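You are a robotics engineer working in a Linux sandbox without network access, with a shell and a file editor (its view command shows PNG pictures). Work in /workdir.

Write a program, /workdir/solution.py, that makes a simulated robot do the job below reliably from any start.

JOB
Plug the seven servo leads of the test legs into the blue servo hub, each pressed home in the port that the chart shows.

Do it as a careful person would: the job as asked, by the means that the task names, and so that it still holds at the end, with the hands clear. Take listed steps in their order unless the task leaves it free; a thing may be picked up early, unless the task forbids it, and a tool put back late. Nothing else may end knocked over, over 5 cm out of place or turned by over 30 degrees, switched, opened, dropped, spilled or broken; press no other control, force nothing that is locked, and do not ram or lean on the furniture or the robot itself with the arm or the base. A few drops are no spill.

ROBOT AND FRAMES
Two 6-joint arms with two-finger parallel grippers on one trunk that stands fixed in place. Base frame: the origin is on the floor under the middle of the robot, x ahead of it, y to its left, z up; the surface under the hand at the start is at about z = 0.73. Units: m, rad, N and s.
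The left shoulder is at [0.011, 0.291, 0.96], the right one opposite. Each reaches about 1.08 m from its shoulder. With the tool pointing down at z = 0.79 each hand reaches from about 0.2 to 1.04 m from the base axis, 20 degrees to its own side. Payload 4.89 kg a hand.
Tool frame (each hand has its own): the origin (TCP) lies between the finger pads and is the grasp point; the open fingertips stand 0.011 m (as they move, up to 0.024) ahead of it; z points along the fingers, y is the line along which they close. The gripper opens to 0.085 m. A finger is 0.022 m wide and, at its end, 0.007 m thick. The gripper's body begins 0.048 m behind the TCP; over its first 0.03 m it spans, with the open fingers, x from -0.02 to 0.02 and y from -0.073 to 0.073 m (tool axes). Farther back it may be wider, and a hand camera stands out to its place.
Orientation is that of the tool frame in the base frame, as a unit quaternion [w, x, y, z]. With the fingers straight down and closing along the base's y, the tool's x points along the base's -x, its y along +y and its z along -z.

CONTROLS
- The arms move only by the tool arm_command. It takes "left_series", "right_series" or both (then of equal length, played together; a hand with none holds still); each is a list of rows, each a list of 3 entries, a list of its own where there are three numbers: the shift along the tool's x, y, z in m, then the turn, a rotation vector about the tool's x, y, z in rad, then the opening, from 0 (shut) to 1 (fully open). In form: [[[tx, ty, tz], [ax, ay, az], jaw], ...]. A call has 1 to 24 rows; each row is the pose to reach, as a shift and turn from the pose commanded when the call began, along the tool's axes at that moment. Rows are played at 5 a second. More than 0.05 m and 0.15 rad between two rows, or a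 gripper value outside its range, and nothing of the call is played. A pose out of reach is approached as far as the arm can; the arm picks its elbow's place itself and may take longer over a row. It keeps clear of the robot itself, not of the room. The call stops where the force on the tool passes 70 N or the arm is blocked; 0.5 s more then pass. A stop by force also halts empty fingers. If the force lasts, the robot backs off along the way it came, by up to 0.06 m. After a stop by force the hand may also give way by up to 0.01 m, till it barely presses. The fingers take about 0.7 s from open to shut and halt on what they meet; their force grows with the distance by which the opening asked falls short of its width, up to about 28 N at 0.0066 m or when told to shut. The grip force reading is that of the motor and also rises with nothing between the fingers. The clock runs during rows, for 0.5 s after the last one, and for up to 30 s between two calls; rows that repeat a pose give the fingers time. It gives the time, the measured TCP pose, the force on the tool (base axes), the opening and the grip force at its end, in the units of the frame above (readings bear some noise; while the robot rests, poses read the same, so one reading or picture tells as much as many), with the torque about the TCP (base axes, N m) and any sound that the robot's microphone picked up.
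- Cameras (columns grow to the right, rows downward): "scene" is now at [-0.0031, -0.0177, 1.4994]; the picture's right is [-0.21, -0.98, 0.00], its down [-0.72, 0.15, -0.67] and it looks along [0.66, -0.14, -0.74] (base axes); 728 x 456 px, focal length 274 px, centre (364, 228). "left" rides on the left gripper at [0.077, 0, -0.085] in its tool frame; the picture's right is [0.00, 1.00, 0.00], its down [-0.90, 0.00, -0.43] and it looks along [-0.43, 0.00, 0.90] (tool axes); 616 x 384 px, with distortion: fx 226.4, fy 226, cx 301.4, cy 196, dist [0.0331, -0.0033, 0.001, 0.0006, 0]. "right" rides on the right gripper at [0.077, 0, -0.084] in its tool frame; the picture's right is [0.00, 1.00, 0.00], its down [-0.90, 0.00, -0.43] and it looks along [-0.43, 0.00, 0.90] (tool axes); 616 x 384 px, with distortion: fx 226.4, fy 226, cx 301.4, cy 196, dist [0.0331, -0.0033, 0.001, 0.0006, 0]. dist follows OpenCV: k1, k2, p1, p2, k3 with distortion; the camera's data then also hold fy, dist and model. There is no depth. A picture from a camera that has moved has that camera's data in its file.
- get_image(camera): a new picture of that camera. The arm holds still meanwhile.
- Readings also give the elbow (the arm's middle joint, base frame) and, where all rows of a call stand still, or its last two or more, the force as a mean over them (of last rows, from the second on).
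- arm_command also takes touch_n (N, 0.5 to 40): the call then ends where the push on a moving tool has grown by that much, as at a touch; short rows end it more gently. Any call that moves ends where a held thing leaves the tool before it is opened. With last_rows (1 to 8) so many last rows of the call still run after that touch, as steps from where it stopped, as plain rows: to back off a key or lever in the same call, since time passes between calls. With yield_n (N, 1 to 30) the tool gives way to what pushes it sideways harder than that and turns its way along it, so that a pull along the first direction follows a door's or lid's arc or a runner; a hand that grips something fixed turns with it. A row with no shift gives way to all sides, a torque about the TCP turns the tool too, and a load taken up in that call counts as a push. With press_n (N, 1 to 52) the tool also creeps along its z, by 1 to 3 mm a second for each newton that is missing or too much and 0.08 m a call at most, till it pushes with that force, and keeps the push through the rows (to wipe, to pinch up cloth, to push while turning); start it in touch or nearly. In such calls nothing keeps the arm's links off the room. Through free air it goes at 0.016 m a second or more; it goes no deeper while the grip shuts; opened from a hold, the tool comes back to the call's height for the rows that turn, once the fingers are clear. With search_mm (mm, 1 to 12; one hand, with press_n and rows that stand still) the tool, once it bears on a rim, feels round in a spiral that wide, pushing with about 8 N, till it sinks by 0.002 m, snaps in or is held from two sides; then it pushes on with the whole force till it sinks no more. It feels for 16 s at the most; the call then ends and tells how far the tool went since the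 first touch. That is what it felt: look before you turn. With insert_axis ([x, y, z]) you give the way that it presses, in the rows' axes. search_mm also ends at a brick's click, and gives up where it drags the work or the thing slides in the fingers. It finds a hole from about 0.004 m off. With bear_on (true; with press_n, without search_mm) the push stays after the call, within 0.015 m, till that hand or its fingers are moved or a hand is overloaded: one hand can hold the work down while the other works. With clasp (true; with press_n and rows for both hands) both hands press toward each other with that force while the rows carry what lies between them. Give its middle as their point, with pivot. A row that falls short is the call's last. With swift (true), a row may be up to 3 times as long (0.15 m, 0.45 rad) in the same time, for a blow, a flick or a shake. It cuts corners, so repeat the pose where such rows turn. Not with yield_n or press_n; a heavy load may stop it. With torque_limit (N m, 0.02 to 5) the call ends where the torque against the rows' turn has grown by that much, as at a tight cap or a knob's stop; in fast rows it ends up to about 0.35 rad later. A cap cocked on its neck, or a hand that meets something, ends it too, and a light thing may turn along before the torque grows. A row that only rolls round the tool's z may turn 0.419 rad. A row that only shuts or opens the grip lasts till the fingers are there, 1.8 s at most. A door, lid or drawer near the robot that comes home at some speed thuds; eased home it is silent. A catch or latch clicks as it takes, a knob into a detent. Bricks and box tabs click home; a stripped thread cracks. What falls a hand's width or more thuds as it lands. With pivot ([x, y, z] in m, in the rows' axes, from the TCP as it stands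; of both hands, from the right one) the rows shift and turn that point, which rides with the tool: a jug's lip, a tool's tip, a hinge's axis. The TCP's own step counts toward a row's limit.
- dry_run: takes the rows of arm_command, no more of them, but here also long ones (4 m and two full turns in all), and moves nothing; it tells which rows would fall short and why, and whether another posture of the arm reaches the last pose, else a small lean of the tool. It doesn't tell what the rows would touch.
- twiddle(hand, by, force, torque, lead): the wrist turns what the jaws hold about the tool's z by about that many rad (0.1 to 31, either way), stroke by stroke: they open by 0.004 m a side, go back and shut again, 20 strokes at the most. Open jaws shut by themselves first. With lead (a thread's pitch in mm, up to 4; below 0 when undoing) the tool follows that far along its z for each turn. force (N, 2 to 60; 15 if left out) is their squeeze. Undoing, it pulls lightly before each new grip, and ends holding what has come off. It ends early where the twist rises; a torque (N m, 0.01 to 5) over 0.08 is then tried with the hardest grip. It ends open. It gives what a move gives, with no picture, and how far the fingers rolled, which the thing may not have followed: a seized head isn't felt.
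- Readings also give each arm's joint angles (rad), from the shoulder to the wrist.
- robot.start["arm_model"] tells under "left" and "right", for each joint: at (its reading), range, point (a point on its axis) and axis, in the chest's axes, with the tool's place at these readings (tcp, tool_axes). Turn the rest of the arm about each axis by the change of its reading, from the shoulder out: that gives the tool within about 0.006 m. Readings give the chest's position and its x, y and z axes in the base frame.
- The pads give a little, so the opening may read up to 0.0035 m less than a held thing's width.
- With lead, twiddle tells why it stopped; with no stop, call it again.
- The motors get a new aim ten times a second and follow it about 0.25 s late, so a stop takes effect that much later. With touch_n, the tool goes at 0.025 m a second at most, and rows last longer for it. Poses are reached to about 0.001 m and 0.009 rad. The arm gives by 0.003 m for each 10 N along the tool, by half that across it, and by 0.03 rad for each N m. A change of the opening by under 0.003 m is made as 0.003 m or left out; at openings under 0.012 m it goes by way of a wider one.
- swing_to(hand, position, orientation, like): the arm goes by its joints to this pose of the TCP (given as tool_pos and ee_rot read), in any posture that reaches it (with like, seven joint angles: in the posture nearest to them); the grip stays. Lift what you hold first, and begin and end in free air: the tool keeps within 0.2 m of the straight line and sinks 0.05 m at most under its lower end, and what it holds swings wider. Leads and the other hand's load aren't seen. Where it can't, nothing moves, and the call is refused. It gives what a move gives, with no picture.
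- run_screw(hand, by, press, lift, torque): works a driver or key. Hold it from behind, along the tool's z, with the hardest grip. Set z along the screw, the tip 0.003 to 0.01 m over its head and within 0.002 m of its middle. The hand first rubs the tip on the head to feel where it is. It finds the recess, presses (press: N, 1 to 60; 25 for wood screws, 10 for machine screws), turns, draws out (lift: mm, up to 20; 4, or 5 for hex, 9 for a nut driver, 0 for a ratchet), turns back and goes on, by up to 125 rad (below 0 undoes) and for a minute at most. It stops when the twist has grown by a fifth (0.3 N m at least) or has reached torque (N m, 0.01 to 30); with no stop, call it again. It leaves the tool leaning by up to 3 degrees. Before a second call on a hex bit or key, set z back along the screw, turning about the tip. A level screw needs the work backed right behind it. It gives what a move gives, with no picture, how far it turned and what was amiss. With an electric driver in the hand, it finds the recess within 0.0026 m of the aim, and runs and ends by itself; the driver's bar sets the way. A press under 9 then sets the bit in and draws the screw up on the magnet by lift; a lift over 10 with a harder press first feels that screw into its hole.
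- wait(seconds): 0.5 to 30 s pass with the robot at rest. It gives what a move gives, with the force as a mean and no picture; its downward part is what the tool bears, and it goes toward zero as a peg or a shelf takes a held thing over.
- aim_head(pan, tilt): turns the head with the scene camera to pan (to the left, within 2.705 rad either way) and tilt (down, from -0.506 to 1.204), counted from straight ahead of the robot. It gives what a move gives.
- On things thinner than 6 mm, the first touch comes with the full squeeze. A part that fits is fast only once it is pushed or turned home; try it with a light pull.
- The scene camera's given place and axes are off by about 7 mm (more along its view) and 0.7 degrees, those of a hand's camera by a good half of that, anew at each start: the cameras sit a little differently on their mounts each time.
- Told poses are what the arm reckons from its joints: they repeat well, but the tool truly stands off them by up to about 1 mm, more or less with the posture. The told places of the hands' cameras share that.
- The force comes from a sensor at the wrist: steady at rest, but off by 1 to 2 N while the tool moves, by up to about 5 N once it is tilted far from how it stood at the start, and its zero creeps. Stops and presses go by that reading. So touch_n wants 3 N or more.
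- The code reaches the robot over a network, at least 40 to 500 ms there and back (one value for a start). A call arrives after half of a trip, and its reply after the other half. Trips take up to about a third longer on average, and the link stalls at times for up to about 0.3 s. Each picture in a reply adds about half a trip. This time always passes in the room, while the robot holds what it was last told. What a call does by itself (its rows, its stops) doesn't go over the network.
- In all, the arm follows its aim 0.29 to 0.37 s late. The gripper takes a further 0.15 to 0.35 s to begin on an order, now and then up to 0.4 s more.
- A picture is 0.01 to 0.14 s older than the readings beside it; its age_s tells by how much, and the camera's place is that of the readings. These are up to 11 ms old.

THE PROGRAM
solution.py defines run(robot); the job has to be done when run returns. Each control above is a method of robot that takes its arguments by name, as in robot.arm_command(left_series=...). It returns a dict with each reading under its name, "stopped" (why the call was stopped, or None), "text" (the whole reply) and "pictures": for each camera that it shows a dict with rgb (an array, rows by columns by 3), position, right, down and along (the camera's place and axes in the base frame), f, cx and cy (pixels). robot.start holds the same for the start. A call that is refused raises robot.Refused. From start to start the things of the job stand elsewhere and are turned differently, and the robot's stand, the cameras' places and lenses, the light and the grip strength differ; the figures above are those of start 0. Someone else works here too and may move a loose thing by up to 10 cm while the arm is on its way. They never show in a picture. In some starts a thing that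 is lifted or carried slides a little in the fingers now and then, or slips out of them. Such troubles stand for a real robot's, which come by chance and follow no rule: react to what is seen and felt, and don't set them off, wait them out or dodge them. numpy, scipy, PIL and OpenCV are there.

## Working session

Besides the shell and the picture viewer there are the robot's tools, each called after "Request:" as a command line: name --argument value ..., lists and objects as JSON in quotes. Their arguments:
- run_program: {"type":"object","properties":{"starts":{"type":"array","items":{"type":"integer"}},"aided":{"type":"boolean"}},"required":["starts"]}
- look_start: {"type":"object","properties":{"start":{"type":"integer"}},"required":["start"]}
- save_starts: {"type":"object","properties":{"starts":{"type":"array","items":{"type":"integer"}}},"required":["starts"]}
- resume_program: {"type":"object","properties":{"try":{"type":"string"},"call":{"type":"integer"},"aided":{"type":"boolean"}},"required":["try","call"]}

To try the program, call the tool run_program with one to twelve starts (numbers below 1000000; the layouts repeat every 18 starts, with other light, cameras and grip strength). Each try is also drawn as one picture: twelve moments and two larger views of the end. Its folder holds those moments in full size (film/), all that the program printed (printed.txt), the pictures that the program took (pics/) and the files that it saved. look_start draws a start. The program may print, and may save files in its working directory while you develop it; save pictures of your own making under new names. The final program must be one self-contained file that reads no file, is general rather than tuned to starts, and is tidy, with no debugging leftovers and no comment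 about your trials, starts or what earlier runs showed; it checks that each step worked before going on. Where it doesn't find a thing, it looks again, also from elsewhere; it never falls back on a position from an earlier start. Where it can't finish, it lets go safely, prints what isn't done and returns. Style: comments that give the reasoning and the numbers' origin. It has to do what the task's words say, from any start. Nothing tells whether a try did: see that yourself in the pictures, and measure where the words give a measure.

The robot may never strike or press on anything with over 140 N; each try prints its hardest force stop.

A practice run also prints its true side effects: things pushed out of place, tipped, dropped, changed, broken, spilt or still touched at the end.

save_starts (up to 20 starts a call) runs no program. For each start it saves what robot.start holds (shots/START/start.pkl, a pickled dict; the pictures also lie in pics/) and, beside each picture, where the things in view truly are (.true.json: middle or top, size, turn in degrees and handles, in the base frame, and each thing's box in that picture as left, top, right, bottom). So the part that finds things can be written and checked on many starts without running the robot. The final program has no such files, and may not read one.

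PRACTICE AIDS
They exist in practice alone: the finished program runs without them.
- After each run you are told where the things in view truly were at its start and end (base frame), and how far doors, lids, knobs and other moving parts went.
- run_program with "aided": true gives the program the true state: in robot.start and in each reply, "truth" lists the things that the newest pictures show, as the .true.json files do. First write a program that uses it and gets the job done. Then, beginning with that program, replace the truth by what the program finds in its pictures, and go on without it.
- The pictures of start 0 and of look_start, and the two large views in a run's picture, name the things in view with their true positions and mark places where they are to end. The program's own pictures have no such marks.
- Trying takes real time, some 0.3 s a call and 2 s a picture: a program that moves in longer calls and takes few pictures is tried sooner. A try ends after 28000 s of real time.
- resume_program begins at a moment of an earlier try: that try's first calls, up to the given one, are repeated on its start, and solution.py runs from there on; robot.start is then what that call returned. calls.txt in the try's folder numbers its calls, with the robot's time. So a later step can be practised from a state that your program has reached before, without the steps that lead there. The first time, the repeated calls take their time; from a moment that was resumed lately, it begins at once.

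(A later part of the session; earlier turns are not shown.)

```bash
cd /workdir && cat mk.sh && wc -l src/*.py dev_spy.py && cat src/a_base.py
```

```text
cd /workdir; cat src/a_base.py src/b_hub.py src/c_plug.py src/d_chart.py src/e_arm.py src/f_job.py > core.py; cat core.py "$@" > solution.py; python3 -c "import solution" && wc -l solution.py
  172 src/a_base.py
   86 src/b_hub.py
  216 src/c_plug.py
   65 src/d_chart.py
  139 src/e_arm.py
  499 src/f_job.py
   75 dev_spy.py
 1252 total
"""Plug the seven servo leads into the hub ports that the chart shows."""
from itertools import islice, product

import numpy as np
import cv2
from scipy.optimize import least_squares
from scipy.spatial.transform import Rotation

MM = 0.001
HANDS = ("left", "right")
UP = np.array([0.0, 0.0, 1.0])

TABLE_Z = 0.73
HUB_HEIGHT = 30 * MM
PITCH = 28 * MM
HUB_FRONT, HUB_BACK, HUB_HALF = 36 * MM, 22 * MM, 108 * MM
FRAME = (16 * MM, 21 * MM)
HOLE = (7 * MM, 13 * MM)
DIGIT_AHEAD = 25.5 * MM
FULL_OPEN = 85 * MM
THICK, WIDE, LONG = 11 * MM, 15 * MM, 22 * MM
NOSE, BOOT = 8 * MM, 7 * MM
COLOURS = {"red": (189, 57, 54), "orange": (174, 90, 36), "yellow": (147, 123, 27), "green": (66, 153, 81),
           "blue": (48, 84, 165), "purple": (99, 63, 138), "white": (200, 200, 200)}
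TINTS = dict(COLOURS, wood=(150, 125, 85))
PLATE = (110 * MM, 168 * MM, 12 * MM)
TILE, TILE_PITCH, SWATCH_BELOW = (51.5 * MM, 39 * MM), 48.4 * MM, 51.5 * MM
CHART_LEAN, SWATCH_HEIGHT = np.radians(30), 72 * MM
NUMERAL_SCALE = 2.15
WRIST_YAW = np.radians(115)
FAIR_FIT, SURE_FIT = 0.5, 0.75


# ---------------------------------------------------------------- geometry

def turn(vector):
    return Rotation.from_rotvec(np.asarray(vector, float)).as_matrix()


def rotvec(matrix):
    return Rotation.from_matrix(matrix).as_rotvec()


def pose(position, rotation=None):
    out = np.eye(4)
    out[:3, 3] = position
    if rotation is not None:
        out[:3, :3] = rotation
    return out


def apply(frame, points):
    return np.asarray(points, float) @ frame[:3, :3].T + frame[:3, 3]


def shifted(frame, offset):
    return pose(frame[:3, 3] + offset, frame[:3, :3])


def nudged(frame, step):
    """The frame after a shift (step[:3]) and a turn (step[3:]) in its own axes."""
    return frame @ pose(step[:3], turn(step[3:6]))


def facing(yaw, lean):
    """Axes with z straight down, then swung away from the robot by lean, then yawed."""
    return turn([0, 0, yaw]) @ turn([0, -lean, 0]) @ np.diag([-1.0, 1.0, -1.0])


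def yaw_of(frame):
    """The yaw that facing was given, read off the y axis."""
    return np.arctan2(-frame[0, 1], frame[1, 1])


def between(a, b, share):
    swing = turn(share * rotvec(a[:3, :3].T @ b[:3, :3]))
    return pose(a[:3, 3] + share * (b[:3, 3] - a[:3, 3]), a[:3, :3] @ swing)


def gap(a, b):
    """Distance and angle between two poses."""
    return (np.linalg.norm(a[:3, 3] - b[:3, 3]),
            np.linalg.norm(rotvec(a[:3, :3].T @ b[:3, :3])))


def wrap(angle):
    return (angle + np.pi) % (2 * np.pi) - np.pi


class View:
    """A picture with its lens. Its pose is the told one, corrected by the mount's error."""

    def __init__(self, picture, mount):
        self.rgb = np.ascontiguousarray(picture["rgb"]).astype(np.float32)
        # The bare table fills most of the picture above the fingers: it sets the white balance.
        table = np.median(self.rgb[:220:3, ::3].reshape(-1, 3), 0) + 1
        self.rgb *= table.mean() / table
        self.memo = {}
        axes = np.array([picture["right"], picture["down"], picture["along"]], float).T
        self.told = pose(picture["position"], Rotation.from_matrix(axes).as_matrix())
        self.mount = mount
        self.focal = np.array([picture["f"], picture.get("fy", picture["f"])], float)
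        self.centre = np.array([picture["cx"], picture["cy"]], float)
        self.dist = np.array(picture.get("dist", np.zeros(5)), float)

    @property
    def pose(self):
        return nudged(self.told, self.mount)

    def project(self, points, camera=None):
        camera = self.pose if camera is None else camera
        local = (np.asarray(points, float) - camera[:3, 3]) @ camera[:3, :3]
        depth = np.maximum(local[..., 2], MM)
        # Far outside the picture the lens polynomial folds back; the clip keeps such points out.
        x, y = np.clip(local[..., 0] / depth, -2, 2), np.clip(local[..., 1] / depth, -2, 2)
        k1, k2, p1, p2, k3 = self.dist
        r = x * x + y * y
        gain = 1 + r * (k1 + r * (k2 + r * k3))
        return np.stack([x * gain + 2 * p1 * x * y + p2 * (r + 2 * x * x),
                         y * gain + p1 * (r + 2 * y * y) + 2 * p2 * x * y], -1) * self.focal + self.centre

    def rays(self, pixels):
        matrix = np.array([[self.focal[0], 0, self.centre[0]], [0, self.focal[1], self.centre[1]], [0, 0, 1]])
        flat = cv2.undistortPoints(np.asarray(pixels, float).reshape(-1, 1, 2), matrix, self.dist).reshape(-1, 2)
        return np.c_[flat, np.ones(len(flat))] @ self.pose[:3, :3].T

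    def sample(self, pixels, image=None, how=cv2.INTER_CUBIC):
        pixels = np.asarray(pixels, np.float32)
        image = self.rgb if image is None else image
        return cv2.remap(image, pixels[..., 0], pixels[..., 1], how, borderMode=cv2.BORDER_REPLICATE)

    def inside(self, pixels, margin=2):
        rows, columns = self.rgb.shape[:2]
        return ((pixels[..., 0] >= margin) & (pixels[..., 0] < columns - margin)
                & (pixels[..., 1] >= margin) & (pixels[..., 1] < rows - margin))

    def flatten(self, frame, half_x, half_y, step):
        """The frame's xy plane as a map (rows along x, columns along y), and the map's points."""
        x, y = grid(half_x, half_y, step)
        points = apply(frame, np.stack([x, y, 0 * x], -1))
        return self.sample(self.project(points)), points


def grid(half_x, half_y, step):
    rows, columns = int(round(half_x / step)), int(round(half_y / step))
    return np.meshgrid(np.arange(-rows, rows + 1) * step, np.arange(-columns, columns + 1) * step, indexing="ij")


def grey(rgb):
    return rgb.mean(-1).astype(np.float32)


def soft_box(x, y, half_x, half_y, step):
    """A rectangle on a grid, with edges that fade over one grid step."""
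    return np.clip((half_x - abs(x)) / step + 0.5, 0, 1) * np.clip((half_y - abs(y)) / step + 0.5, 0, 1)


def vertex(before, peak, after):
    """Where the parabola through three neighbouring samples peaks, in samples from the middle one."""
    return 0.5 * (before - after) / np.minimum(before - 2 * peak + after, -1e-9)


def match(image, pattern, floor):
    """Normalised correlation; floor is the contrast under which a patch counts as blank."""
    pattern = (pattern - pattern.mean()).astype(np.float32)
    image = (image - image.mean()).astype(np.float32)
    ones = np.ones_like(pattern) / pattern.size
    mean = cv2.matchTemplate(image, ones, cv2.TM_CCORR)
    variance = np.maximum(cv2.matchTemplate(image * image, ones, cv2.TM_CCORR) - mean * mean, 0)
    return (cv2.matchTemplate(image, pattern, cv2.TM_CCORR)
            / (pattern.size * pattern.std() * np.sqrt(variance + floor * floor)))
```

```bash
cd /workdir && cat src/e_arm.py && cat dev_spy.py
```

```text
# ---------------------------------------------------------------- the arms

class Mishap(Exception):
    """A step did not work; the text says how."""


class Stopped(Mishap):
    """The robot ended a move early: at a touch, or because the held thing was gone."""


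# Half the hand's outline from the fingertips back: z, inner y, outer y, half x. The first rows
# are the fingers, whose y counts from the pads.
FINGER_OUTLINE = np.array([[23.5, 0, 7, 11], [12, 0, 12, 11], [-14, 0, 15, 13.5], [-27, 0, 31, 13.5]]) * MM
PALM_OUTLINE = np.array([[-62, 0, 68, 20], [-80, 0, 66, 38], [-140, 0, 50, 45], [-300, 0, 60, 60]]) * MM
FINGERTIP = FINGER_OUTLINE[0, 0]
CAMERA_PLACE, CAMERA_HALF = np.array([77, 0, -85]) * MM, 25 * MM


def hand_points(opening):
    """Points on the hand's surface in the tool frame."""
    outline = np.vstack([FINGER_OUTLINE + [0, opening / 2, opening / 2, 0], PALM_OUTLINE])
    rows = np.concatenate([np.linspace(a, b, 4, endpoint=False) for a, b in zip(outline, outline[1:])])
    points = [[sx * half, sy * y, z] for z, inner, outer, half in rows
              for sx in (-1, 0, 1) for sy in (-1, 1) for y in (inner, (inner + outer) / 2, outer)]
    corners = [[x, y, z] for x in (-1, 1) for y in (-1, 1) for z in (-1, 1)]
    return np.vstack([points, CAMERA_PLACE + CAMERA_HALF * np.array(corners)])


def box(frame, low, high):
    """An obstacle: the frame of its middle, and its half size."""
    low, high = np.array(low, float), np.array(high, float)
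    return frame @ pose((low + high) / 2), (high - low) / 2


def clearance(poses, points, boxes):
    """For each pose, how far the points that ride on it stay outside all the boxes."""
    points = placed(np.reshape(poses, (-1, 4, 4)), points)
    return np.min([(abs((points - frame[:3, 3]) @ frame[:3, :3]) - half).max(-1).min(-1) for frame, half in boxes], 0)


class Arm:
    """One arm with its camera, moved by absolute poses."""

    def __init__(self, robot, name):
        self.robot, self.name = robot, name
        self.side = 1 if name == "left" else -1
        self.mount = np.zeros(6)
        self.hub = None
        self.reply = robot.start
        self.aim = self.pose
        self.jaw = min(1.0, self.opening / FULL_OPEN)

    def reading(self, what):
        return self.reply[f"{self.name}_{what}"]

    @property
    def pose(self):
        w, x, y, z = self.reading("ee_rot")
        return pose(self.reading("tool_pos"), Rotation.from_quat([x, y, z, w]).as_matrix())

    @property
    def opening(self):
        return self.reading("opening")

    @property
    def force(self):
        return np.array(self.reading("wrist_force"))

    @property
    def table(self):
        return self.hub[2, 3] - HUB_HEIGHT

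    def port(self, index):
        """The pose of a plug that is home in this socket."""
        return pose(port_places(self.hub)[index], self.hub[:3, :3] @ facing(0, 0))

    def heard(self, sound):
        return sound in str(self.reply.get("heard"))

    def look(self):
        return View(self.robot.get_image(camera=self.name)["pictures"][self.name], self.mount)

    def rows(self, poses):
        steps = [np.linalg.inv(self.aim) @ each for each in poses]
        return {f"{self.name}_series": [[step[:3, 3].tolist(), rotvec(step[:3, :3]).tolist(), self.jaw]
                                        for step in steps]}

    def steps(self, goals, stride):
        """Poses a row apart on the straight lines through the goals."""
        poses, last = [], self.aim
        for goal in goals:
            distance, angle = gap(last, goal)
            count = int(np.ceil(max(distance / stride, angle / 0.12, 1e-6)))
            poses += [between(last, goal, (k + 1) / count) for k in range(count)]
            last = goal
        return poses

    def reaches(self, *goals):
        return "fall short" not in self.robot.dry_run(**self.rows(goals))["text"]

    def play(self, poses, **options):
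        """One call. Rows count from the commanded pose, which a stop resets to the measured one."""
        self.reply = self.robot.arm_command(**self.rows(poses), **options)
        if self.reply["stopped"]:
            self.aim = self.pose
            raise Stopped(self.reply["stopped"])
        self.aim = poses[-1]

    def move(self, *goals, stride=40 * MM, **options):
        """Go through the goals in free air."""
        poses = self.steps(goals, stride)
        for first in range(0, len(poses), 23):
            part = poses[first:first + 23]
            # The arm trails its aim by up to 0.37 s: a still row lets it settle.
            self.play(part + part[-1:], **options)
            distance, angle = gap(self.pose, self.aim)
            # The commanded pose is never told. Readings scatter round it by joint friction, so
            # half of a small difference is taken over, and all of a large one.
            self.aim = between(self.aim, self.pose, 0.5 if distance < 1.5 * MM else 1.0)
            if distance > 12 * MM or angle > 0.06:
                raise Mishap("a pose is out of reach")

    def feel(self, goal, force):
        """Go gently to the goal or to a touch; gives how far short the tool stands."""
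        try:
            self.move(goal, stride=5 * MM, touch_n=force)
        except Stopped:
            pass
        return gap(self.pose, goal)[0]

    def bear(self, goal):
        """Command a pose that contact may keep the tool from reaching; the arm acts as a spring."""
        self.play(self.steps([goal], 1.5 * MM) + [goal] * 2)

    def grip(self, width):
        self.jaw = width / FULL_OPEN
        self.play([self.aim])


import pickle,sys,traceback,time
np.set_printoptions(precision=4,suppress=True,linewidth=200)
LOG=[]; TAG=['']; DETAIL=[]; SPY=[None]
_print=print
def note(*a): DETAIL.append('#%d '%SPY[0].n+' '.join(map(str,a)))
def print(*a): note('PRINT',*a); _print('#%d'%SPY[0].n,*[str(x)[:150] for x in a])
class Spy:
    def __init__(s,r): s._r=r; s.start=r.start; s.Refused=r.Refused; s.truth={}; s.n=0; s.last=r.start; s.note(r.start)
    def note(s,g):
        for t in g.get('truth',[]): s.truth[t['name']]=t
    def __getattr__(s,k):
        def f(**kw):
            g=getattr(s._r,k)(**kw); s.n+=1
            if k=='get_image': s.note(g); LOG.append((s.n,TAG[0],kw['camera'],{a:b for a,b in s.last.items() if a not in('pictures','truth','arm_model')},g))
            elif 'left_tool_pos' in g: s.last=g
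            if k=='dry_run' and 'short' in g['text']: note('dry',g['text'][:160])
            if g.get('heard') or g.get('stopped'): note('heard',g.get('heard'),'stop',str(g.get('stopped'))[:120])
            if 'pop' in str(g.get('heard')) or 'thud' in str(g.get('heard')): _print('#%d'%s.n,TAG[0],'heard',g.get('heard'))
            return g
        return f
def tinfo(c):
    t=SPY[0].truth.get(c+' plug'); return 'truth %s yaw %s tilt %s'%(t['centre'],t['yaw'],t['tilt']) if t else ''
def pinfo(p): return 'None' if p is None else 'c %s yaw %.0f tilt %.0f up %.2f'%(apply(p,[0,0,-0.0105]),np.degrees(np.arctan2(-p[1,2],-p[0,2]))+90,np.degrees(np.arccos(-p[2,2])),p[2,0])
def tagged(name):
    f=getattr(Job,name)
    def g(self,*a,**k):
        old=TAG[0]; c=[x for x in a if isinstance(x,str)]
        if name!='regard' or True: TAG[0]=(c[0]+' ' if c else '')+name
        try: out=f(self,*a,**k)
        finally: TAG[0]=old
        if name=='locate': note(c[0],'located',pinfo(out),tinfo(c[0]))
        if name=='pick': note(c[0],'picked',pinfo(self.seen[c[0]]),tinfo(c[0]),'hold',1e3*(out-HOLD)[:3,3],a[0].name,a[3],a[0].opening)
        if name=='regard': note(c[0],'regard',1e3*(out-HOLD)[:3,3],pinfo(a[0].pose@np.linalg.inv(out)),tinfo(c[0])); self._hold=out; self._c=c[0]
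        if name=='lay_out': print(c[0],'laid out from',pinfo(a[1]),'to',pinfo(self.seen[c[0]]))
        if name=='meet_hub': note(a[0].name,'hub',a[0].hub[:3,3],np.degrees(yaw_of(a[0].hub)),a[0].mount); META[a[0].name]=(a[0].hub,a[0].mount.copy())
        if name=='survey': note('legs',self.local(self.legs[:3,3]),self.ports,self.order()); META['state']=(self.legs,self.furniture,self.ports,dict(self.seen),dict(self.rests))
        if name=='push' and not out: _print('#%d'%SPY[0].n,getattr(self,'_c',''),'miss')
        if name=='let_go': note('let go',a[0].opening)
        if name=='inspect':
            for k,p in out.items(): note('inspect',k,pinfo(p),tinfo(k))
        return out
    setattr(Job,name,g)
META={}
for name in 'meet_hub meet_legs meet_chart survey locate pick regard lay_out push let_go inspect press_again'.split(): tagged(name)
def logged(name):
    f=globals()[name]
    def g(*a,**k):
        out=f(*a,**k); note(name,*[x for x in a if isinstance(x,str)],'%.2f'%out[0],pinfo(out[1]) if name[5] in 'lt' and name!='find_legs' else ''); return out
    globals()[name]=g
for name in 'find_lying find_tumbled find_legs find_chart find_hub'.split(): logged(name)
_climb=climb
def climb(score,starts,spread,count=600,rounds=6):
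    out=_climb(score,starts,spread,count,rounds)
    if sys._getframe(1).f_code.co_name in('pick','regard','inspect'): note('  fit',sys._getframe(1).f_code.co_name,'%.2f'%out[0])
    return out
_bear=Arm.bear
def bear(self,goal):
    _bear(self,goal); J=META['job']
    if hasattr(J,'_hold'): note('  bear',(1e3*((self.pose@np.linalg.inv(J._hold))[:3,3]-self.port(J.ports[J._c])[:3,3])).round(1),(self.force-sys._getframe(1).f_locals.get('idle',0)).round(1))
Arm.bear=bear
_init=Job.__init__
def init(self,robot): _init(self,robot); META['job']=self
Job.__init__=init
_run=run
def run(robot):
    robot=SPY[0]=Spy(robot); t0=time.process_time()
    try: _run(robot)
    except Exception: _print(traceback.format_exc()[-900:])
    finally:
        TAG[0]='end'; robot.get_image(camera='scene')
        for c in COLOURS: note(c,tinfo(c))
        note('cpu',time.process_time()-t0)
        META.pop('job',None); pickle.dump(LOG,open('log.pkl','wb')); pickle.dump(META,open('meta.pkl','wb')); open('detail.txt','w').write('\n'.join(DETAIL)+'\n')
```

```bash
cd /workdir && cat src/f_job.py
```

```text
# ---------------------------------------------------------------- the job

SAFE_HEIGHT = 0.23
OPENINGS = (30 * MM, 22 * MM)
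LET_GO = 17.5 * MM
# The tool in the plug's frame. The hand leans 45 degrees along the plug, so one grip serves both
# on the table and at the socket. The fingers' lower corner is 1.2 mm over the table and 18.5 mm
# behind the shoulder, which keeps their other corner 3 mm off the hub when the plug is home.
HOLD = pose([-4.3 * MM, 0, -18.5 * MM], turn([0, -np.pi / 4, 0])) @ pose([11 * MM, 0, -FINGERTIP])
STIFFNESS, SIDE_STIFFNESS = 2.2 / MM, 6 / MM
FULL_PUSH = 22.0
# Places to look over, in the hub's frame: both sides, behind, in front, and the far corners.
LOOKOUTS = [(-0.02, 0.23), (0.08, 0.0), (-0.02, -0.23), (-0.04, 0.0), (0.12, 0.25), (0.12, -0.25)]


def raised(frame, height):
    return shifted(frame, UP * max(0.0, height - frame[2, 3]))


def column(tool):
    """The poses that the tool passes as it comes straight down."""
    return [shifted(tool, UP * rise) for rise in (0, 0.01, 0.025, 0.05, 0.08, 0.11, 0.14)]


class Job:
    def __init__(self, robot):
        self.left, self.right = self.arms = [Arm(robot, name) for name in HANDS]
        self.hub = self.legs = None
        self.furniture = []
        self.ports = {}     # colour: socket index, from the chart
        self.seen = {}      # colour: where the loose plug was last seen
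        self.rests = {}     # colour: where it first lay, which its lead is known to reach
        self.home = set()

    # ------------------------------------------------------------ getting about

    def local(self, point):
        return apply(np.linalg.inv(self.hub), point)

    def obstacles(self, but=None):
        """Boxes round all that the hand must not touch, except the plug that it is after."""
        body = ([-THICK / 2, -WIDE / 2, -LONG - BOOT], [THICK / 2, WIDE / 2, NOSE])
        plugs = [self.left.port(self.ports[colour]) if colour in self.home else self.seen.get(colour)
                 for colour in self.ports if colour != but]
        return self.furniture + [box(plug, *body) for plug in plugs if plug is not None]

    def room(self, tools, opening, but=None):
        return clearance(tools, hand_points(opening), self.obstacles(but)).min()

    def flight(self, arm, goal):
        """The way to a goal over everything on the table, the arches of the leads too."""
        start, end = (raised(each, TABLE_Z + SAFE_HEIGHT) for each in (arm.aim, goal))
        # The wrist cannot turn all the way round, so a wide turn goes by the straight-ahead pose.
        middle = [pose((start[:3, 3] + end[:3, 3]) / 2, facing(0, 0))] if gap(start, end)[1] > 2 else []
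        return [start, *middle, end, goal]

    def park(self, arm):
        rest = pose([0.48, arm.side * 0.40, 1.02], facing(0, 0))
        if gap(arm.aim, rest)[0] > 0.02:
            arm.move(*self.flight(arm, rest))

    def take_over(self, arm):
        self.park(self.right if arm is self.left else self.left)

    def fly(self, arm, goal):
        self.take_over(arm)
        arm.move(*self.flight(arm, goal))

    def can_fly(self, arm, *goals):
        self.take_over(arm)
        return arm.reaches(*self.flight(arm, goals[0]), *goals[1:])

    def nearer_first(self, point):
        return self.arms if self.local(point)[1] > 0 else self.arms[::-1]

    # ------------------------------------------------------------ getting to know the bench

    def meet_hub(self, arm):
        """Find the hub and calibrate this arm's camera on it; gives the pictures."""
        for x, y in ((0.52, arm.side * 0.08), (0.45, -arm.side * 0.1), (0.62, arm.side * 0.25), (0.62, 0)):
            self.fly(arm, pose([x, y, 1.02], facing(0, 0)))
            views = [arm.look()]
            hub = find_hub(views[0])[1]
            if len(see_ports(views[0], hub, 9 * MM)) < 3:
                continue
            # Leans and a yaw make the mount's error and the hub's place show differently.
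            for x, z, yaw, leans in ((0, 0.11, 0, (-40, -25, -15)), (0.02, 0.06, 0, (-5, 5)),
                                     (0, 0.07, -arm.side * 50, (5, 15)), (-0.01, 0.09, 0, (40,))):
                goals = (hub @ pose([x, 0, z], facing(*np.radians([yaw, lean]))) for lean in leans)
                goal = next((each for each in goals if arm.reaches(shifted(each, [0.01, 0, 0]))), None)
                if goal is not None:
                    arm.move(goal)
                    views.append(arm.look())
            hub, count, miss = calibrate(views, hub)
            if count >= 18 and miss < 0.4:
                arm.hub = hub
                return views
            arm.mount[:] = 0
        raise Mishap("the hub is not to be seen")

    def meet_legs(self, arm, views):
        for y in (0.1, -0.1, None):
            score, self.legs = find_legs(views, self.hub)
            if score > 0.2:
                # Plate and feet, then the legs and waist with 6 mm to spare.
                self.furniture += [box(self.legs, [-0.061, -0.087, 0], [0.061, 0.087, 0.02]),
                                   box(self.legs, [-0.041, -0.064, 0], [0.05, 0.064, 0.178])]
                return
            if y is not None:
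                self.fly(arm, self.hub @ pose([0.05, y, 0.2], facing(0, 0.2)))
                views = [arm.look()]
        raise Mishap("the legs are not to be seen")

    def meet_chart(self, numerals):
        """Look along the back of the table till the chart can be read."""
        for x, y in ((0.04, 0.28), (0.0, 0.38), (0.02, 0.15), (0.04, -0.28), (0.0, -0.1), (-0.05, 0.28)):
            arm = self.left if y > 0 else self.right
            self.fly(arm, self.hub @ pose([x, y, 0.24], facing(0, np.radians(38))))
            view = arm.look()
            score, chart = find_chart(view, apply(self.hub, [0.3, y, 0]), arm.table)
            self.ports = score > 0.6 and read_chart(view, chart, numerals) or {}
            if self.ports:
                # The board, with 15 mm to spare.
                self.furniture.append(box(chart, [-0.15, -0.195, -0.1], [0.08, 0.195, 0.015]))
                return
        raise Mishap("the chart cannot be read")

    def survey(self):
        for arm in self.arms:
            self.park(arm)
        self.meet_hub(self.right)
        views = self.meet_hub(self.left)
        self.hub = self.left.hub
        # The hub with 1.5 mm to spare, and the tabs that it is screwed down by.
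        self.furniture = [box(self.hub, [-HUB_FRONT - 1.5 * MM, -HUB_HALF - 1.5 * MM, -HUB_HEIGHT],
                              [HUB_BACK + 1.5 * MM, HUB_HALF + 1.5 * MM, 1.5 * MM]),
                          box(self.hub, [-0.018, -0.128, -HUB_HEIGHT], [0.012, 0.128, 6 * MM - HUB_HEIGHT])]
        self.meet_legs(self.left, views)
        self.meet_chart(hub_numerals(views, self.hub))
        for x, y in LOOKOUTS:
            if len(self.seen) < len(self.ports):
                middle = apply(self.hub, [x, y, 0])
                arm, views = self.look_down(middle)
                for colour in self.ports:
                    if colour not in self.seen:
                        score, plug = find_lying(views, colour, middle, (0.1, 0.18), arm.table)
                        if score > FAIR_FIT:
                            self.seen[colour] = self.rests[colour] = plug

    def order(self):
        """First what lies between hub and legs, before other leads arch over it. Then side by side,
        the plug that passes most sockets first, so that none is carried under a lead."""
        def rank(colour):
            if colour not in self.seen:
                return 0, 0
            y = self.local(self.seen[colour][:3, 3])[1]
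            if abs(y) < HUB_HALF:
                return 0, 0
            return (1, self.ports[colour]) if y < 0 else (2, -self.ports[colour])

        return sorted(self.ports, key=rank)

    # ------------------------------------------------------------ finding a plug

    def look_down(self, middle, yaw=0.0):
        """Two pictures of a place, 8 cm apart; gives the arm that took them too."""
        for arm in self.nearer_first(middle):
            for height in (0.15, 0.18, 0.21, SAFE_HEIGHT):
                centre = pose([middle[0], middle[1], arm.table + height], facing(yaw, 0))
                goals = [centre @ pose([-0.01, way * arm.side * 0.04, 0]) for way in (-1, 1)]
                if self.room(column(goals[0]) + column(goals[1]), OPENINGS[0]) > 0.01:
                    break
            if self.can_fly(arm, *goals):
                arm.jaw = OPENINGS[0] / FULL_OPEN
                self.fly(arm, goals[0])
                first = arm.look()
                arm.move(goals[1])
                return arm, [first, arm.look()]
        raise Mishap("a place to look from is out of reach")

    def locate(self, colour):
        """The plug's pose, seen from right above: where it last was, else anywhere round the hub."""
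        places = [apply(self.hub, [x, y, 0]) for x, y in LOOKOUTS]
        if colour in self.seen:
            last = centre_of(self.seen[colour])
            places = [last] + sorted(places, key=lambda place: np.linalg.norm(place[:2] - last[:2]))
        for yaw in (0.0, 1.0):
            for middle in places:
                arm, views = self.look_down(middle, -yaw * np.sign(self.local(middle)[1]))
                plug = find_plug(views, colour, middle, (0.1, 0.16), arm.table)
                if plug is not None and np.linalg.norm((centre_of(plug) - middle)[:2]) > 0.05:
                    middle = centre_of(plug)
                    arm, views = self.look_down(middle)
                    plug = find_plug(views, colour, middle, (0.05, 0.05), arm.table)
                if plug is not None:
                    self.seen[colour] = plug
                    return plug
        raise Mishap("it is not to be seen")

    # ------------------------------------------------------------ picking up and putting down

    def ready_grip(self, colour, plug, spare=0.0):
        """The widest opening with which the lying plug can be taken in the grip for the socket, or None."""
        if abs(yaw_of(plug)) < WRIST_YAW:
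            for opening in OPENINGS:
                if self.room(column(plug @ HOLD), opening, colour) > spare:
                    return opening
        return None

    def come_down(self, arm, colour, tool, opening):
        """Bring the open fingers to 15 mm over a grip, feeling the way where it is narrow."""
        arm.jaw = opening / FULL_OPEN
        narrow = self.room(column(tool)[3:], opening, colour) < 0.01
        self.fly(arm, shifted(tool, UP * (0.14 if narrow else 0.05)))
        if arm.feel(shifted(tool, UP * 0.015), 8) > 3 * MM:
            raise Mishap("something is in the hand's way")

    def close_on(self, arm, tool, widths):
        # A fingertip may land on a lead, which is 3 mm thick; the grip is still good then.
        if arm.feel(tool, 6) > 4 * MM:
            raise Mishap("the fingers cannot get down beside it")
        arm.grip(0)
        if not widths[0] < arm.opening < widths[1]:
            raise Mishap(f"the fingers shut to {arm.opening / MM:.1f} mm")

    def pick(self, arm, colour, plug, opening):
        """Take the lying plug; gives the tool's pose in the plug's frame."""
        self.come_down(arm, colour, plug @ HOLD, opening)
        # It may have been moved meanwhile, and this arm has its own idea of the table's height.
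        view = arm.look()
        score, plug = climb(plug_score([view], colour), lying(centre_of(plug), yaw_of(plug), arm.table),
                            [0, 8 * MM, 8 * MM, 0.35, 0, 0])
        if score < 0.4 or colour_of(body_colour([view], plug)) != colour:
            raise Mishap("it is no longer where it was")
        self.seen[colour] = plug
        if self.room(plug @ HOLD, opening, colour) < -1.5 * MM:
            raise Mishap("it has shifted into a tight place")
        arm.move(shifted(plug @ HOLD, UP * 0.012), stride=5 * MM)
        self.close_on(arm, plug @ HOLD, (WIDE - 1.5 * MM, WIDE + 1.2 * MM))
        # The pads have turned the plug along them and pushed it to their middle.
        hold = np.linalg.inv(plug) @ arm.pose
        return pose([hold[0, 3], 0, hold[2, 3]], turn([0, rotvec(hold[:3, :3])[1], 0]))

    def regard(self, arm, colour, hold):
        """The hold as the hand's camera shows it.

        The camera faces the plug's broad side, so it sees a slide along the plug, and the sideways
        offset between the true fingers and the arm's reckoning.
        """
        if abs(arm.opening - WIDE) > 2 * MM:
            raise Mishap("it has slipped from the fingers")
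        score, plug = climb(plug_score([arm.look()], colour, lit=False), arm.pose @ np.linalg.inv(hold),
                            [0, 1.5 * MM, 6 * MM, 0, 0, 0], 300)
        return np.linalg.inv(plug) @ arm.pose if score > 0.2 else hold

    def ascent(self, plug, axes):
        """Plug poses from where it lies up to the lane in front of the sockets, where it has these axes.

        In the lane the plug passes 25 mm over the seated ones, and its lead slides over theirs.
        """
        x, y, _ = self.local(plug[:3, 3])
        inward = (self.legs[:3, 3] - plug[:3, 3]) * [1, 1, 0]
        # Far from the legs the lead has no slack to spare; near them the hand needs room to turn.
        slack = 0.015 * inward / np.linalg.norm(inward) if abs(y) > HUB_HALF else np.zeros(3)
        away = self.hub[:3, 0] * min(0.0, 0.04 - x)
        high = raised(shifted(plug, slack), self.hub[2, 3] + (0.025 if abs(y) > HUB_HALF + 0.02 else 0.05))
        return [shifted(plug, UP * 0.02 + slack / 2), high, shifted(high, away),
                pose(apply(self.hub, [-0.02, np.clip(y, -0.15, 0.15), 0.057]), axes)]

    def resting_places(self, colour, table):
        """Flat poses from which the plug can be taken for the socket, those near its first place first."""
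        y = self.local(self.seen[colour][:3, 3])[1]
        rest = self.rests.get(colour, lying(apply(self.hub, [0.04, np.copysign(0.17, y), 0]), 0, table))
        first, legs = centre_of(rest), self.legs[:3, 3]
        # Leads are known to reach the end sockets, 0.24 m from the plate's middle with their arch.
        tether = max(np.linalg.norm((first - legs)[:2]) + 5 * MM, 0.24)
        steps = [(dx * 0.015, dy * 0.015, dyaw * 0.3) for dx in range(-4, 5) for dy in range(-4, 5)
                 for dyaw in (0, -1, 1)]
        for dx, dy, dyaw in sorted(steps, key=lambda step: np.hypot(*step[:2]) + 0.05 * abs(step[2])):
            plug = lying(first + [dx, dy, 0], np.clip(yaw_of(rest), -np.pi / 2, np.pi / 2) + dyaw, table)
            if (np.linalg.norm((centre_of(plug) - legs)[:2]) < tether
                    and clearance(plug, BODY_FACES.reshape(-1, 3), self.obstacles(colour))[0] > 0.018
                    and self.ready_grip(colour, plug, 6 * MM)):
                yield plug

    def put_down(self, arm, colour, hold, way, plug):
        """Carry the plug along the way, set it on the table by feel and take the hand out."""
        tool = plug @ hold
        # Where the fingers reach past the plug, it falls the last few millimetres.
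        tool = shifted(tool, UP * max(0.0, arm.table + MM - apply(tool, hand_points(arm.opening))[:, 2].min()))
        arm.move(*[each @ hold for each in way], shifted(tool, UP * 0.008), stride=25 * MM)
        arm.feel(tool, 5)
        self.seen[colour] = plug
        arm.grip(arm.opening + 9 * MM)
        arm.move(arm.aim @ pose([0, 0, -0.02]), stride=0.01)

    def loose_grips(self, colour, plug, table):
        """(tool, opening) for taking the plug in any way from above, the most upright first."""
        across = min(plug[:3, 0], plug[:3, 1], key=lambda axis: abs(axis[2]))
        down = across * across[2] - UP
        down /= np.linalg.norm(down)
        tilts = [(lean, roll) for lean in (0, -20, 20, -40, 40) for roll in (0, -10, 10, -20, 20)]
        for lean, roll in sorted(tilts, key=lambda tilt: abs(tilt[0]) + 3 * abs(tilt[1])):
            for closing in sorted((across, -across), key=lambda axis: -axis[1]):
                axes = np.c_[np.cross(closing, down), closing, down] @ turn([0, np.radians(lean), 0])
                tool = pose(centre_of(plug), axes @ turn([np.radians(roll), 0, 0])) @ pose([0, 0, 4 * MM - FINGERTIP])
                for opening in OPENINGS:
                    for rise in (0, 2 * MM, 4 * MM, 6 * MM):
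                        grip = shifted(tool, UP * rise)
                        if (abs(yaw_of(grip)) < WRIST_YAW and apply(grip, hand_points(opening))[:, 2].min() > table + MM
                                and self.room(column(grip), opening, colour) > 0):
                            yield grip, opening
                            break

    def lay_out(self, colour, plug, skip):
        """Move a plug that cannot be taken as it lies to a flat, free place."""
        table = self.left.table
        places = (place for place in self.resting_places(colour, table)
                  if np.linalg.norm(centre_of(place) - centre_of(plug)) > 0.012)
        places = list(islice(places, 12))
        grips = list(islice(self.loose_grips(colour, plug, table), 24))
        # After a failure, begin with another grip.
        first = 2 * skip % max(len(grips), 1)
        grips = grips[first:] + grips[:first]
        # A plug on its side cannot be laid flat, as the hand would lie on the table. Leaning by
        # 45 degrees it is past its balance and falls flat.
        for rolls in ((0, 180), (45, -45, 135, -135)):
            for (tool, opening), place, roll in product(grips, places, rolls):
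                hold = np.linalg.inv(plug) @ tool
                goal = place @ pose([0, 0, 0], turn([0, 0, np.radians(roll)]))
                end = shifted(goal @ hold, UP * 8 * MM)
                if (abs(yaw_of(end)) > WRIST_YAW or abs(yaw_of(end) - yaw_of(tool)) > 2.9
                        or apply(end, hand_points(WIDE))[:, 2].min() < table - 4 * MM or end[2, 2] > -0.55
                        or self.room(column(end), opening, colour) < 0):
                    continue
                for arm in self.nearer_first((tool[:3, 3] + end[:3, 3]) / 2 - 0.2 * end[:3, 2]):
                    if self.can_fly(arm, tool, shifted(tool, UP * 0.05), end):
                        self.come_down(arm, colour, tool, opening)
                        self.close_on(arm, tool, (THICK - 3 * MM, WIDE + 6 * MM))
                        way = [shifted(plug, UP * 0.012), shifted(goal, UP * 0.012)]
                        if not lies_flat(plug, table) or gap(plug, goal)[0] > 0.07:
                            way = self.ascent(plug, plug[:3, :3]) + self.ascent(goal, goal[:3, :3])[::-1]
                        return self.put_down(arm, colour, np.linalg.inv(plug) @ arm.pose, way, goal)
        raise Mishap("the fingers cannot get at it")

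    # ------------------------------------------------------------ plugging in

    def push(self, arm, goal, idle):
        """Push down by growing steps, giving way to the socket's side force; True if the plug snaps in.

        The push is steered by position: a stop by force would back off and draw the plug out again.
        """
        snapped, height = False, np.inf
        for _ in range(9):
            arm.bear(goal)
            force, sunk, height = arm.force - idle, height - arm.pose[2, 3], arm.pose[2, 3]
            snapped |= arm.heard("snap")
            if force[2] > FULL_PUSH - 4 and (snapped or sunk < 0.25 * MM):
                break
            give = np.clip(force[:2] / SIDE_STIFFNESS, -0.7 * MM, 0.7 * MM)
            goal = shifted(goal, [*give, -np.clip((FULL_PUSH - force[2]) / STIFFNESS, 0, 4 * MM)])
        return snapped

    def let_go(self, arm):
        """Ease the push, open by no more than the neighbours allow, and draw the fingers off."""
        arm.bear(pose(arm.pose[:3, 3] + [0.3 * MM, 0, -0.5 * MM], arm.aim[:3, :3]))
        arm.grip(LET_GO)
        back = arm.aim @ pose([0, 0, -0.03])
        arm.move(back, shifted(back, [-0.02, 0, 0.03]), stride=0.012)

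    def plug_in(self, arm, colour, hold):
        """Press the held plug home. Gives the hold as last seen if it would not go in, else None."""
        port = arm.port(self.ports[colour])
        # The camera cannot see how far the plug has swung toward or away from it, so misses are
        # followed up along that line. The socket's chamfer draws a plug in from 1.3 mm off.
        for miss in (0, 2, -2, 4, -4, 6, -6):
            aim = port @ pose([(0.5 - miss) * MM, 0, 0])
            arm.move(aim @ pose([0, 0, -NOSE - 5 * MM]) @ hold, stride=0.012)
            hold = self.regard(arm, colour, hold)
            if not -6 * MM < hold[2, 3] - HOLD[2, 3] < 4 * MM:
                break
            arm.move(aim @ pose([0, 0, -NOSE - 2.5 * MM]) @ hold, stride=5 * MM)
            snapped = self.push(arm, aim @ pose([0, 0, -4.5 * MM]) @ hold, arm.force)
            # Without the sound, the depth tells: the catch lies 3.5 mm above home.
            if snapped or (arm.pose @ np.linalg.inv(self.regard(arm, colour, hold)))[2, 3] < port[2, 3] + 2.5 * MM:
                return self.let_go(arm)
            arm.move(raised(arm.pose, (port @ hold)[2, 3] + NOSE + 5 * MM), stride=4 * MM)
        return hold

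    def connect(self, colour):
        """Take one plug from wherever it is to its socket."""
        failures = 0
        for _ in range(8):
            try:
                plug = self.locate(colour)
                opening = self.ready_grip(colour, plug) if lies_flat(plug, self.left.table) else None
                arms = self.nearer_first(apply(plug @ HOLD, [0, 0, -0.2])) if opening else []
                arm = next((arm for arm in arms if self.can_fly(arm, shifted(plug @ HOLD, [0.01, 0, 0]))), None)
                # What foils two grips in a row is likely to lie beside the plug, so it is moved.
                if arm is None or failures % 3 == 2:
                    self.lay_out(colour, plug, failures)
                    failures += failures % 3 == 2
                    continue
                hold = self.pick(arm, colour, plug, OPENINGS[1] if failures % 3 else opening)
                port = arm.port(self.ports[colour])
                way = self.ascent(self.seen[colour], port[:3, :3]) + [port @ pose([0.02, 0, -0.055])]
                arm.move(*[each @ hold for each in way + [port @ pose([0, 0, -0.04])]], stride=25 * MM)
                hold = self.plug_in(arm, colour, self.regard(arm, colour, hold))
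                if hold is None:
                    self.home.add(colour)
                    return
                print(f"{colour} plug: it does not go in; laying it down for a new grip")
                place = next(self.resting_places(colour, arm.table), self.seen[colour])
                way = [port @ pose([0, 0, -0.04]), port @ pose([0.02, 0, -0.055])]
                self.put_down(arm, colour, hold, way + self.ascent(place, port[:3, :3])[::-1], place)
            except Mishap as why:
                print(f"{colour} plug: {why}")
                failures += 1
                self.free_hands(colour)

    def free_hands(self, colour=None):
        """After a mishap: set down what a hand still holds, open it and lift it clear."""
        for arm in self.arms:
            for _ in range(3):
                try:
                    if arm.jaw == 0:
                        if colour:
                            self.seen[colour] = arm.pose @ np.linalg.inv(HOLD)
                        if arm.opening > 5 * MM and arm.pose[2, 3] > arm.table + 0.035:
                            arm.feel(shifted(arm.aim, UP * (arm.table + 0.025 - arm.aim[2, 3])), 4)
                        arm.grip(max(arm.opening + 6 * MM, LET_GO))
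                    arm.move(raised(arm.aim, TABLE_Z + SAFE_HEIGHT), stride=0.02)
                    break
                except Mishap as why:
                    print(f"{arm.name} hand: {why}")

    # ------------------------------------------------------------ checking

    def inspect(self):
        """{colour: pose} of the plugs that stand in their sockets, seen from low in front."""
        arm = self.left if self.left.aim[2, 3] < self.right.aim[2, 3] else self.right
        goals = [arm.hub @ pose([-0.055, way * arm.side * 0.04, 0.07], facing(0, np.radians(33))) for way in (1, -1)]
        self.fly(arm, goals[0])
        views = [arm.look()]
        arm.move(goals[1])
        views.append(arm.look())
        standing = {}
        for colour, index in self.ports.items():
            # The socket leaves a plug free to rise and to lean a little.
            starts = [arm.port(index) @ pose([0, 0, -rise * MM]) for rise in range(0, 9, 2)]
            score, plug = climb(plug_score(views, colour, lit=False, nose=0), starts, [0, 0, 2 * MM, 0.1, 0.1, 0])
            if score > 0.25 and colour_of(body_colour(views, plug)) == colour:
                standing[colour] = shifted(plug, self.hub[:3, 3] - arm.hub[:3, 3])
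        return standing

    def press_again(self, colour, rise):
        """Take a plug that stands proud in its socket by the usual grip and press it home."""
        arm = self.nearer_first(port_places(self.hub)[self.ports[colour]])[0]
        tool = shifted(arm.port(self.ports[colour]), UP * rise) @ HOLD
        arm.grip(WIDE + 5 * MM)
        self.fly(arm, tool @ pose([0, 0, -0.03]))
        self.close_on(arm, tool, (WIDE - 1.5 * MM, WIDE + 1.5 * MM))
        self.push(arm, shifted(arm.aim, -2 * MM * UP), arm.force)
        self.let_go(arm)

    def work(self):
        self.survey()
        order = self.order()
        for _ in range(4):
            for colour in order:
                if colour not in self.home:
                    self.connect(colour)
            rises = {colour: plug[2, 3] - self.hub[2, 3] for colour, plug in self.inspect().items()}
            print("rises", {c: round(r / MM, 1) for c, r in rises.items()})
            self.home = set(rises)
            proud = [colour for colour in rises if rises[colour] > 1.8 * MM]
            if len(rises) == len(order) and not proud:
                return
            for colour in proud:
                try:
                    self.press_again(colour, rises[colour])
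                except Mishap as why:
                    print(f"{colour} plug: {why}")
                    self.free_hands()


def run(robot):
    job = Job(robot)
    try:
        job.work()
    except (Mishap, robot.Refused) as why:
        print(f"Cannot go on: {why}")
    job.free_hands()
    for arm in job.arms:
        job.park(arm)
    left = [colour for colour in COLOURS if colour not in job.home]
    print(f"Not plugged in: {', '.join(left)}" if left else "All seven leads are plugged in.")
```

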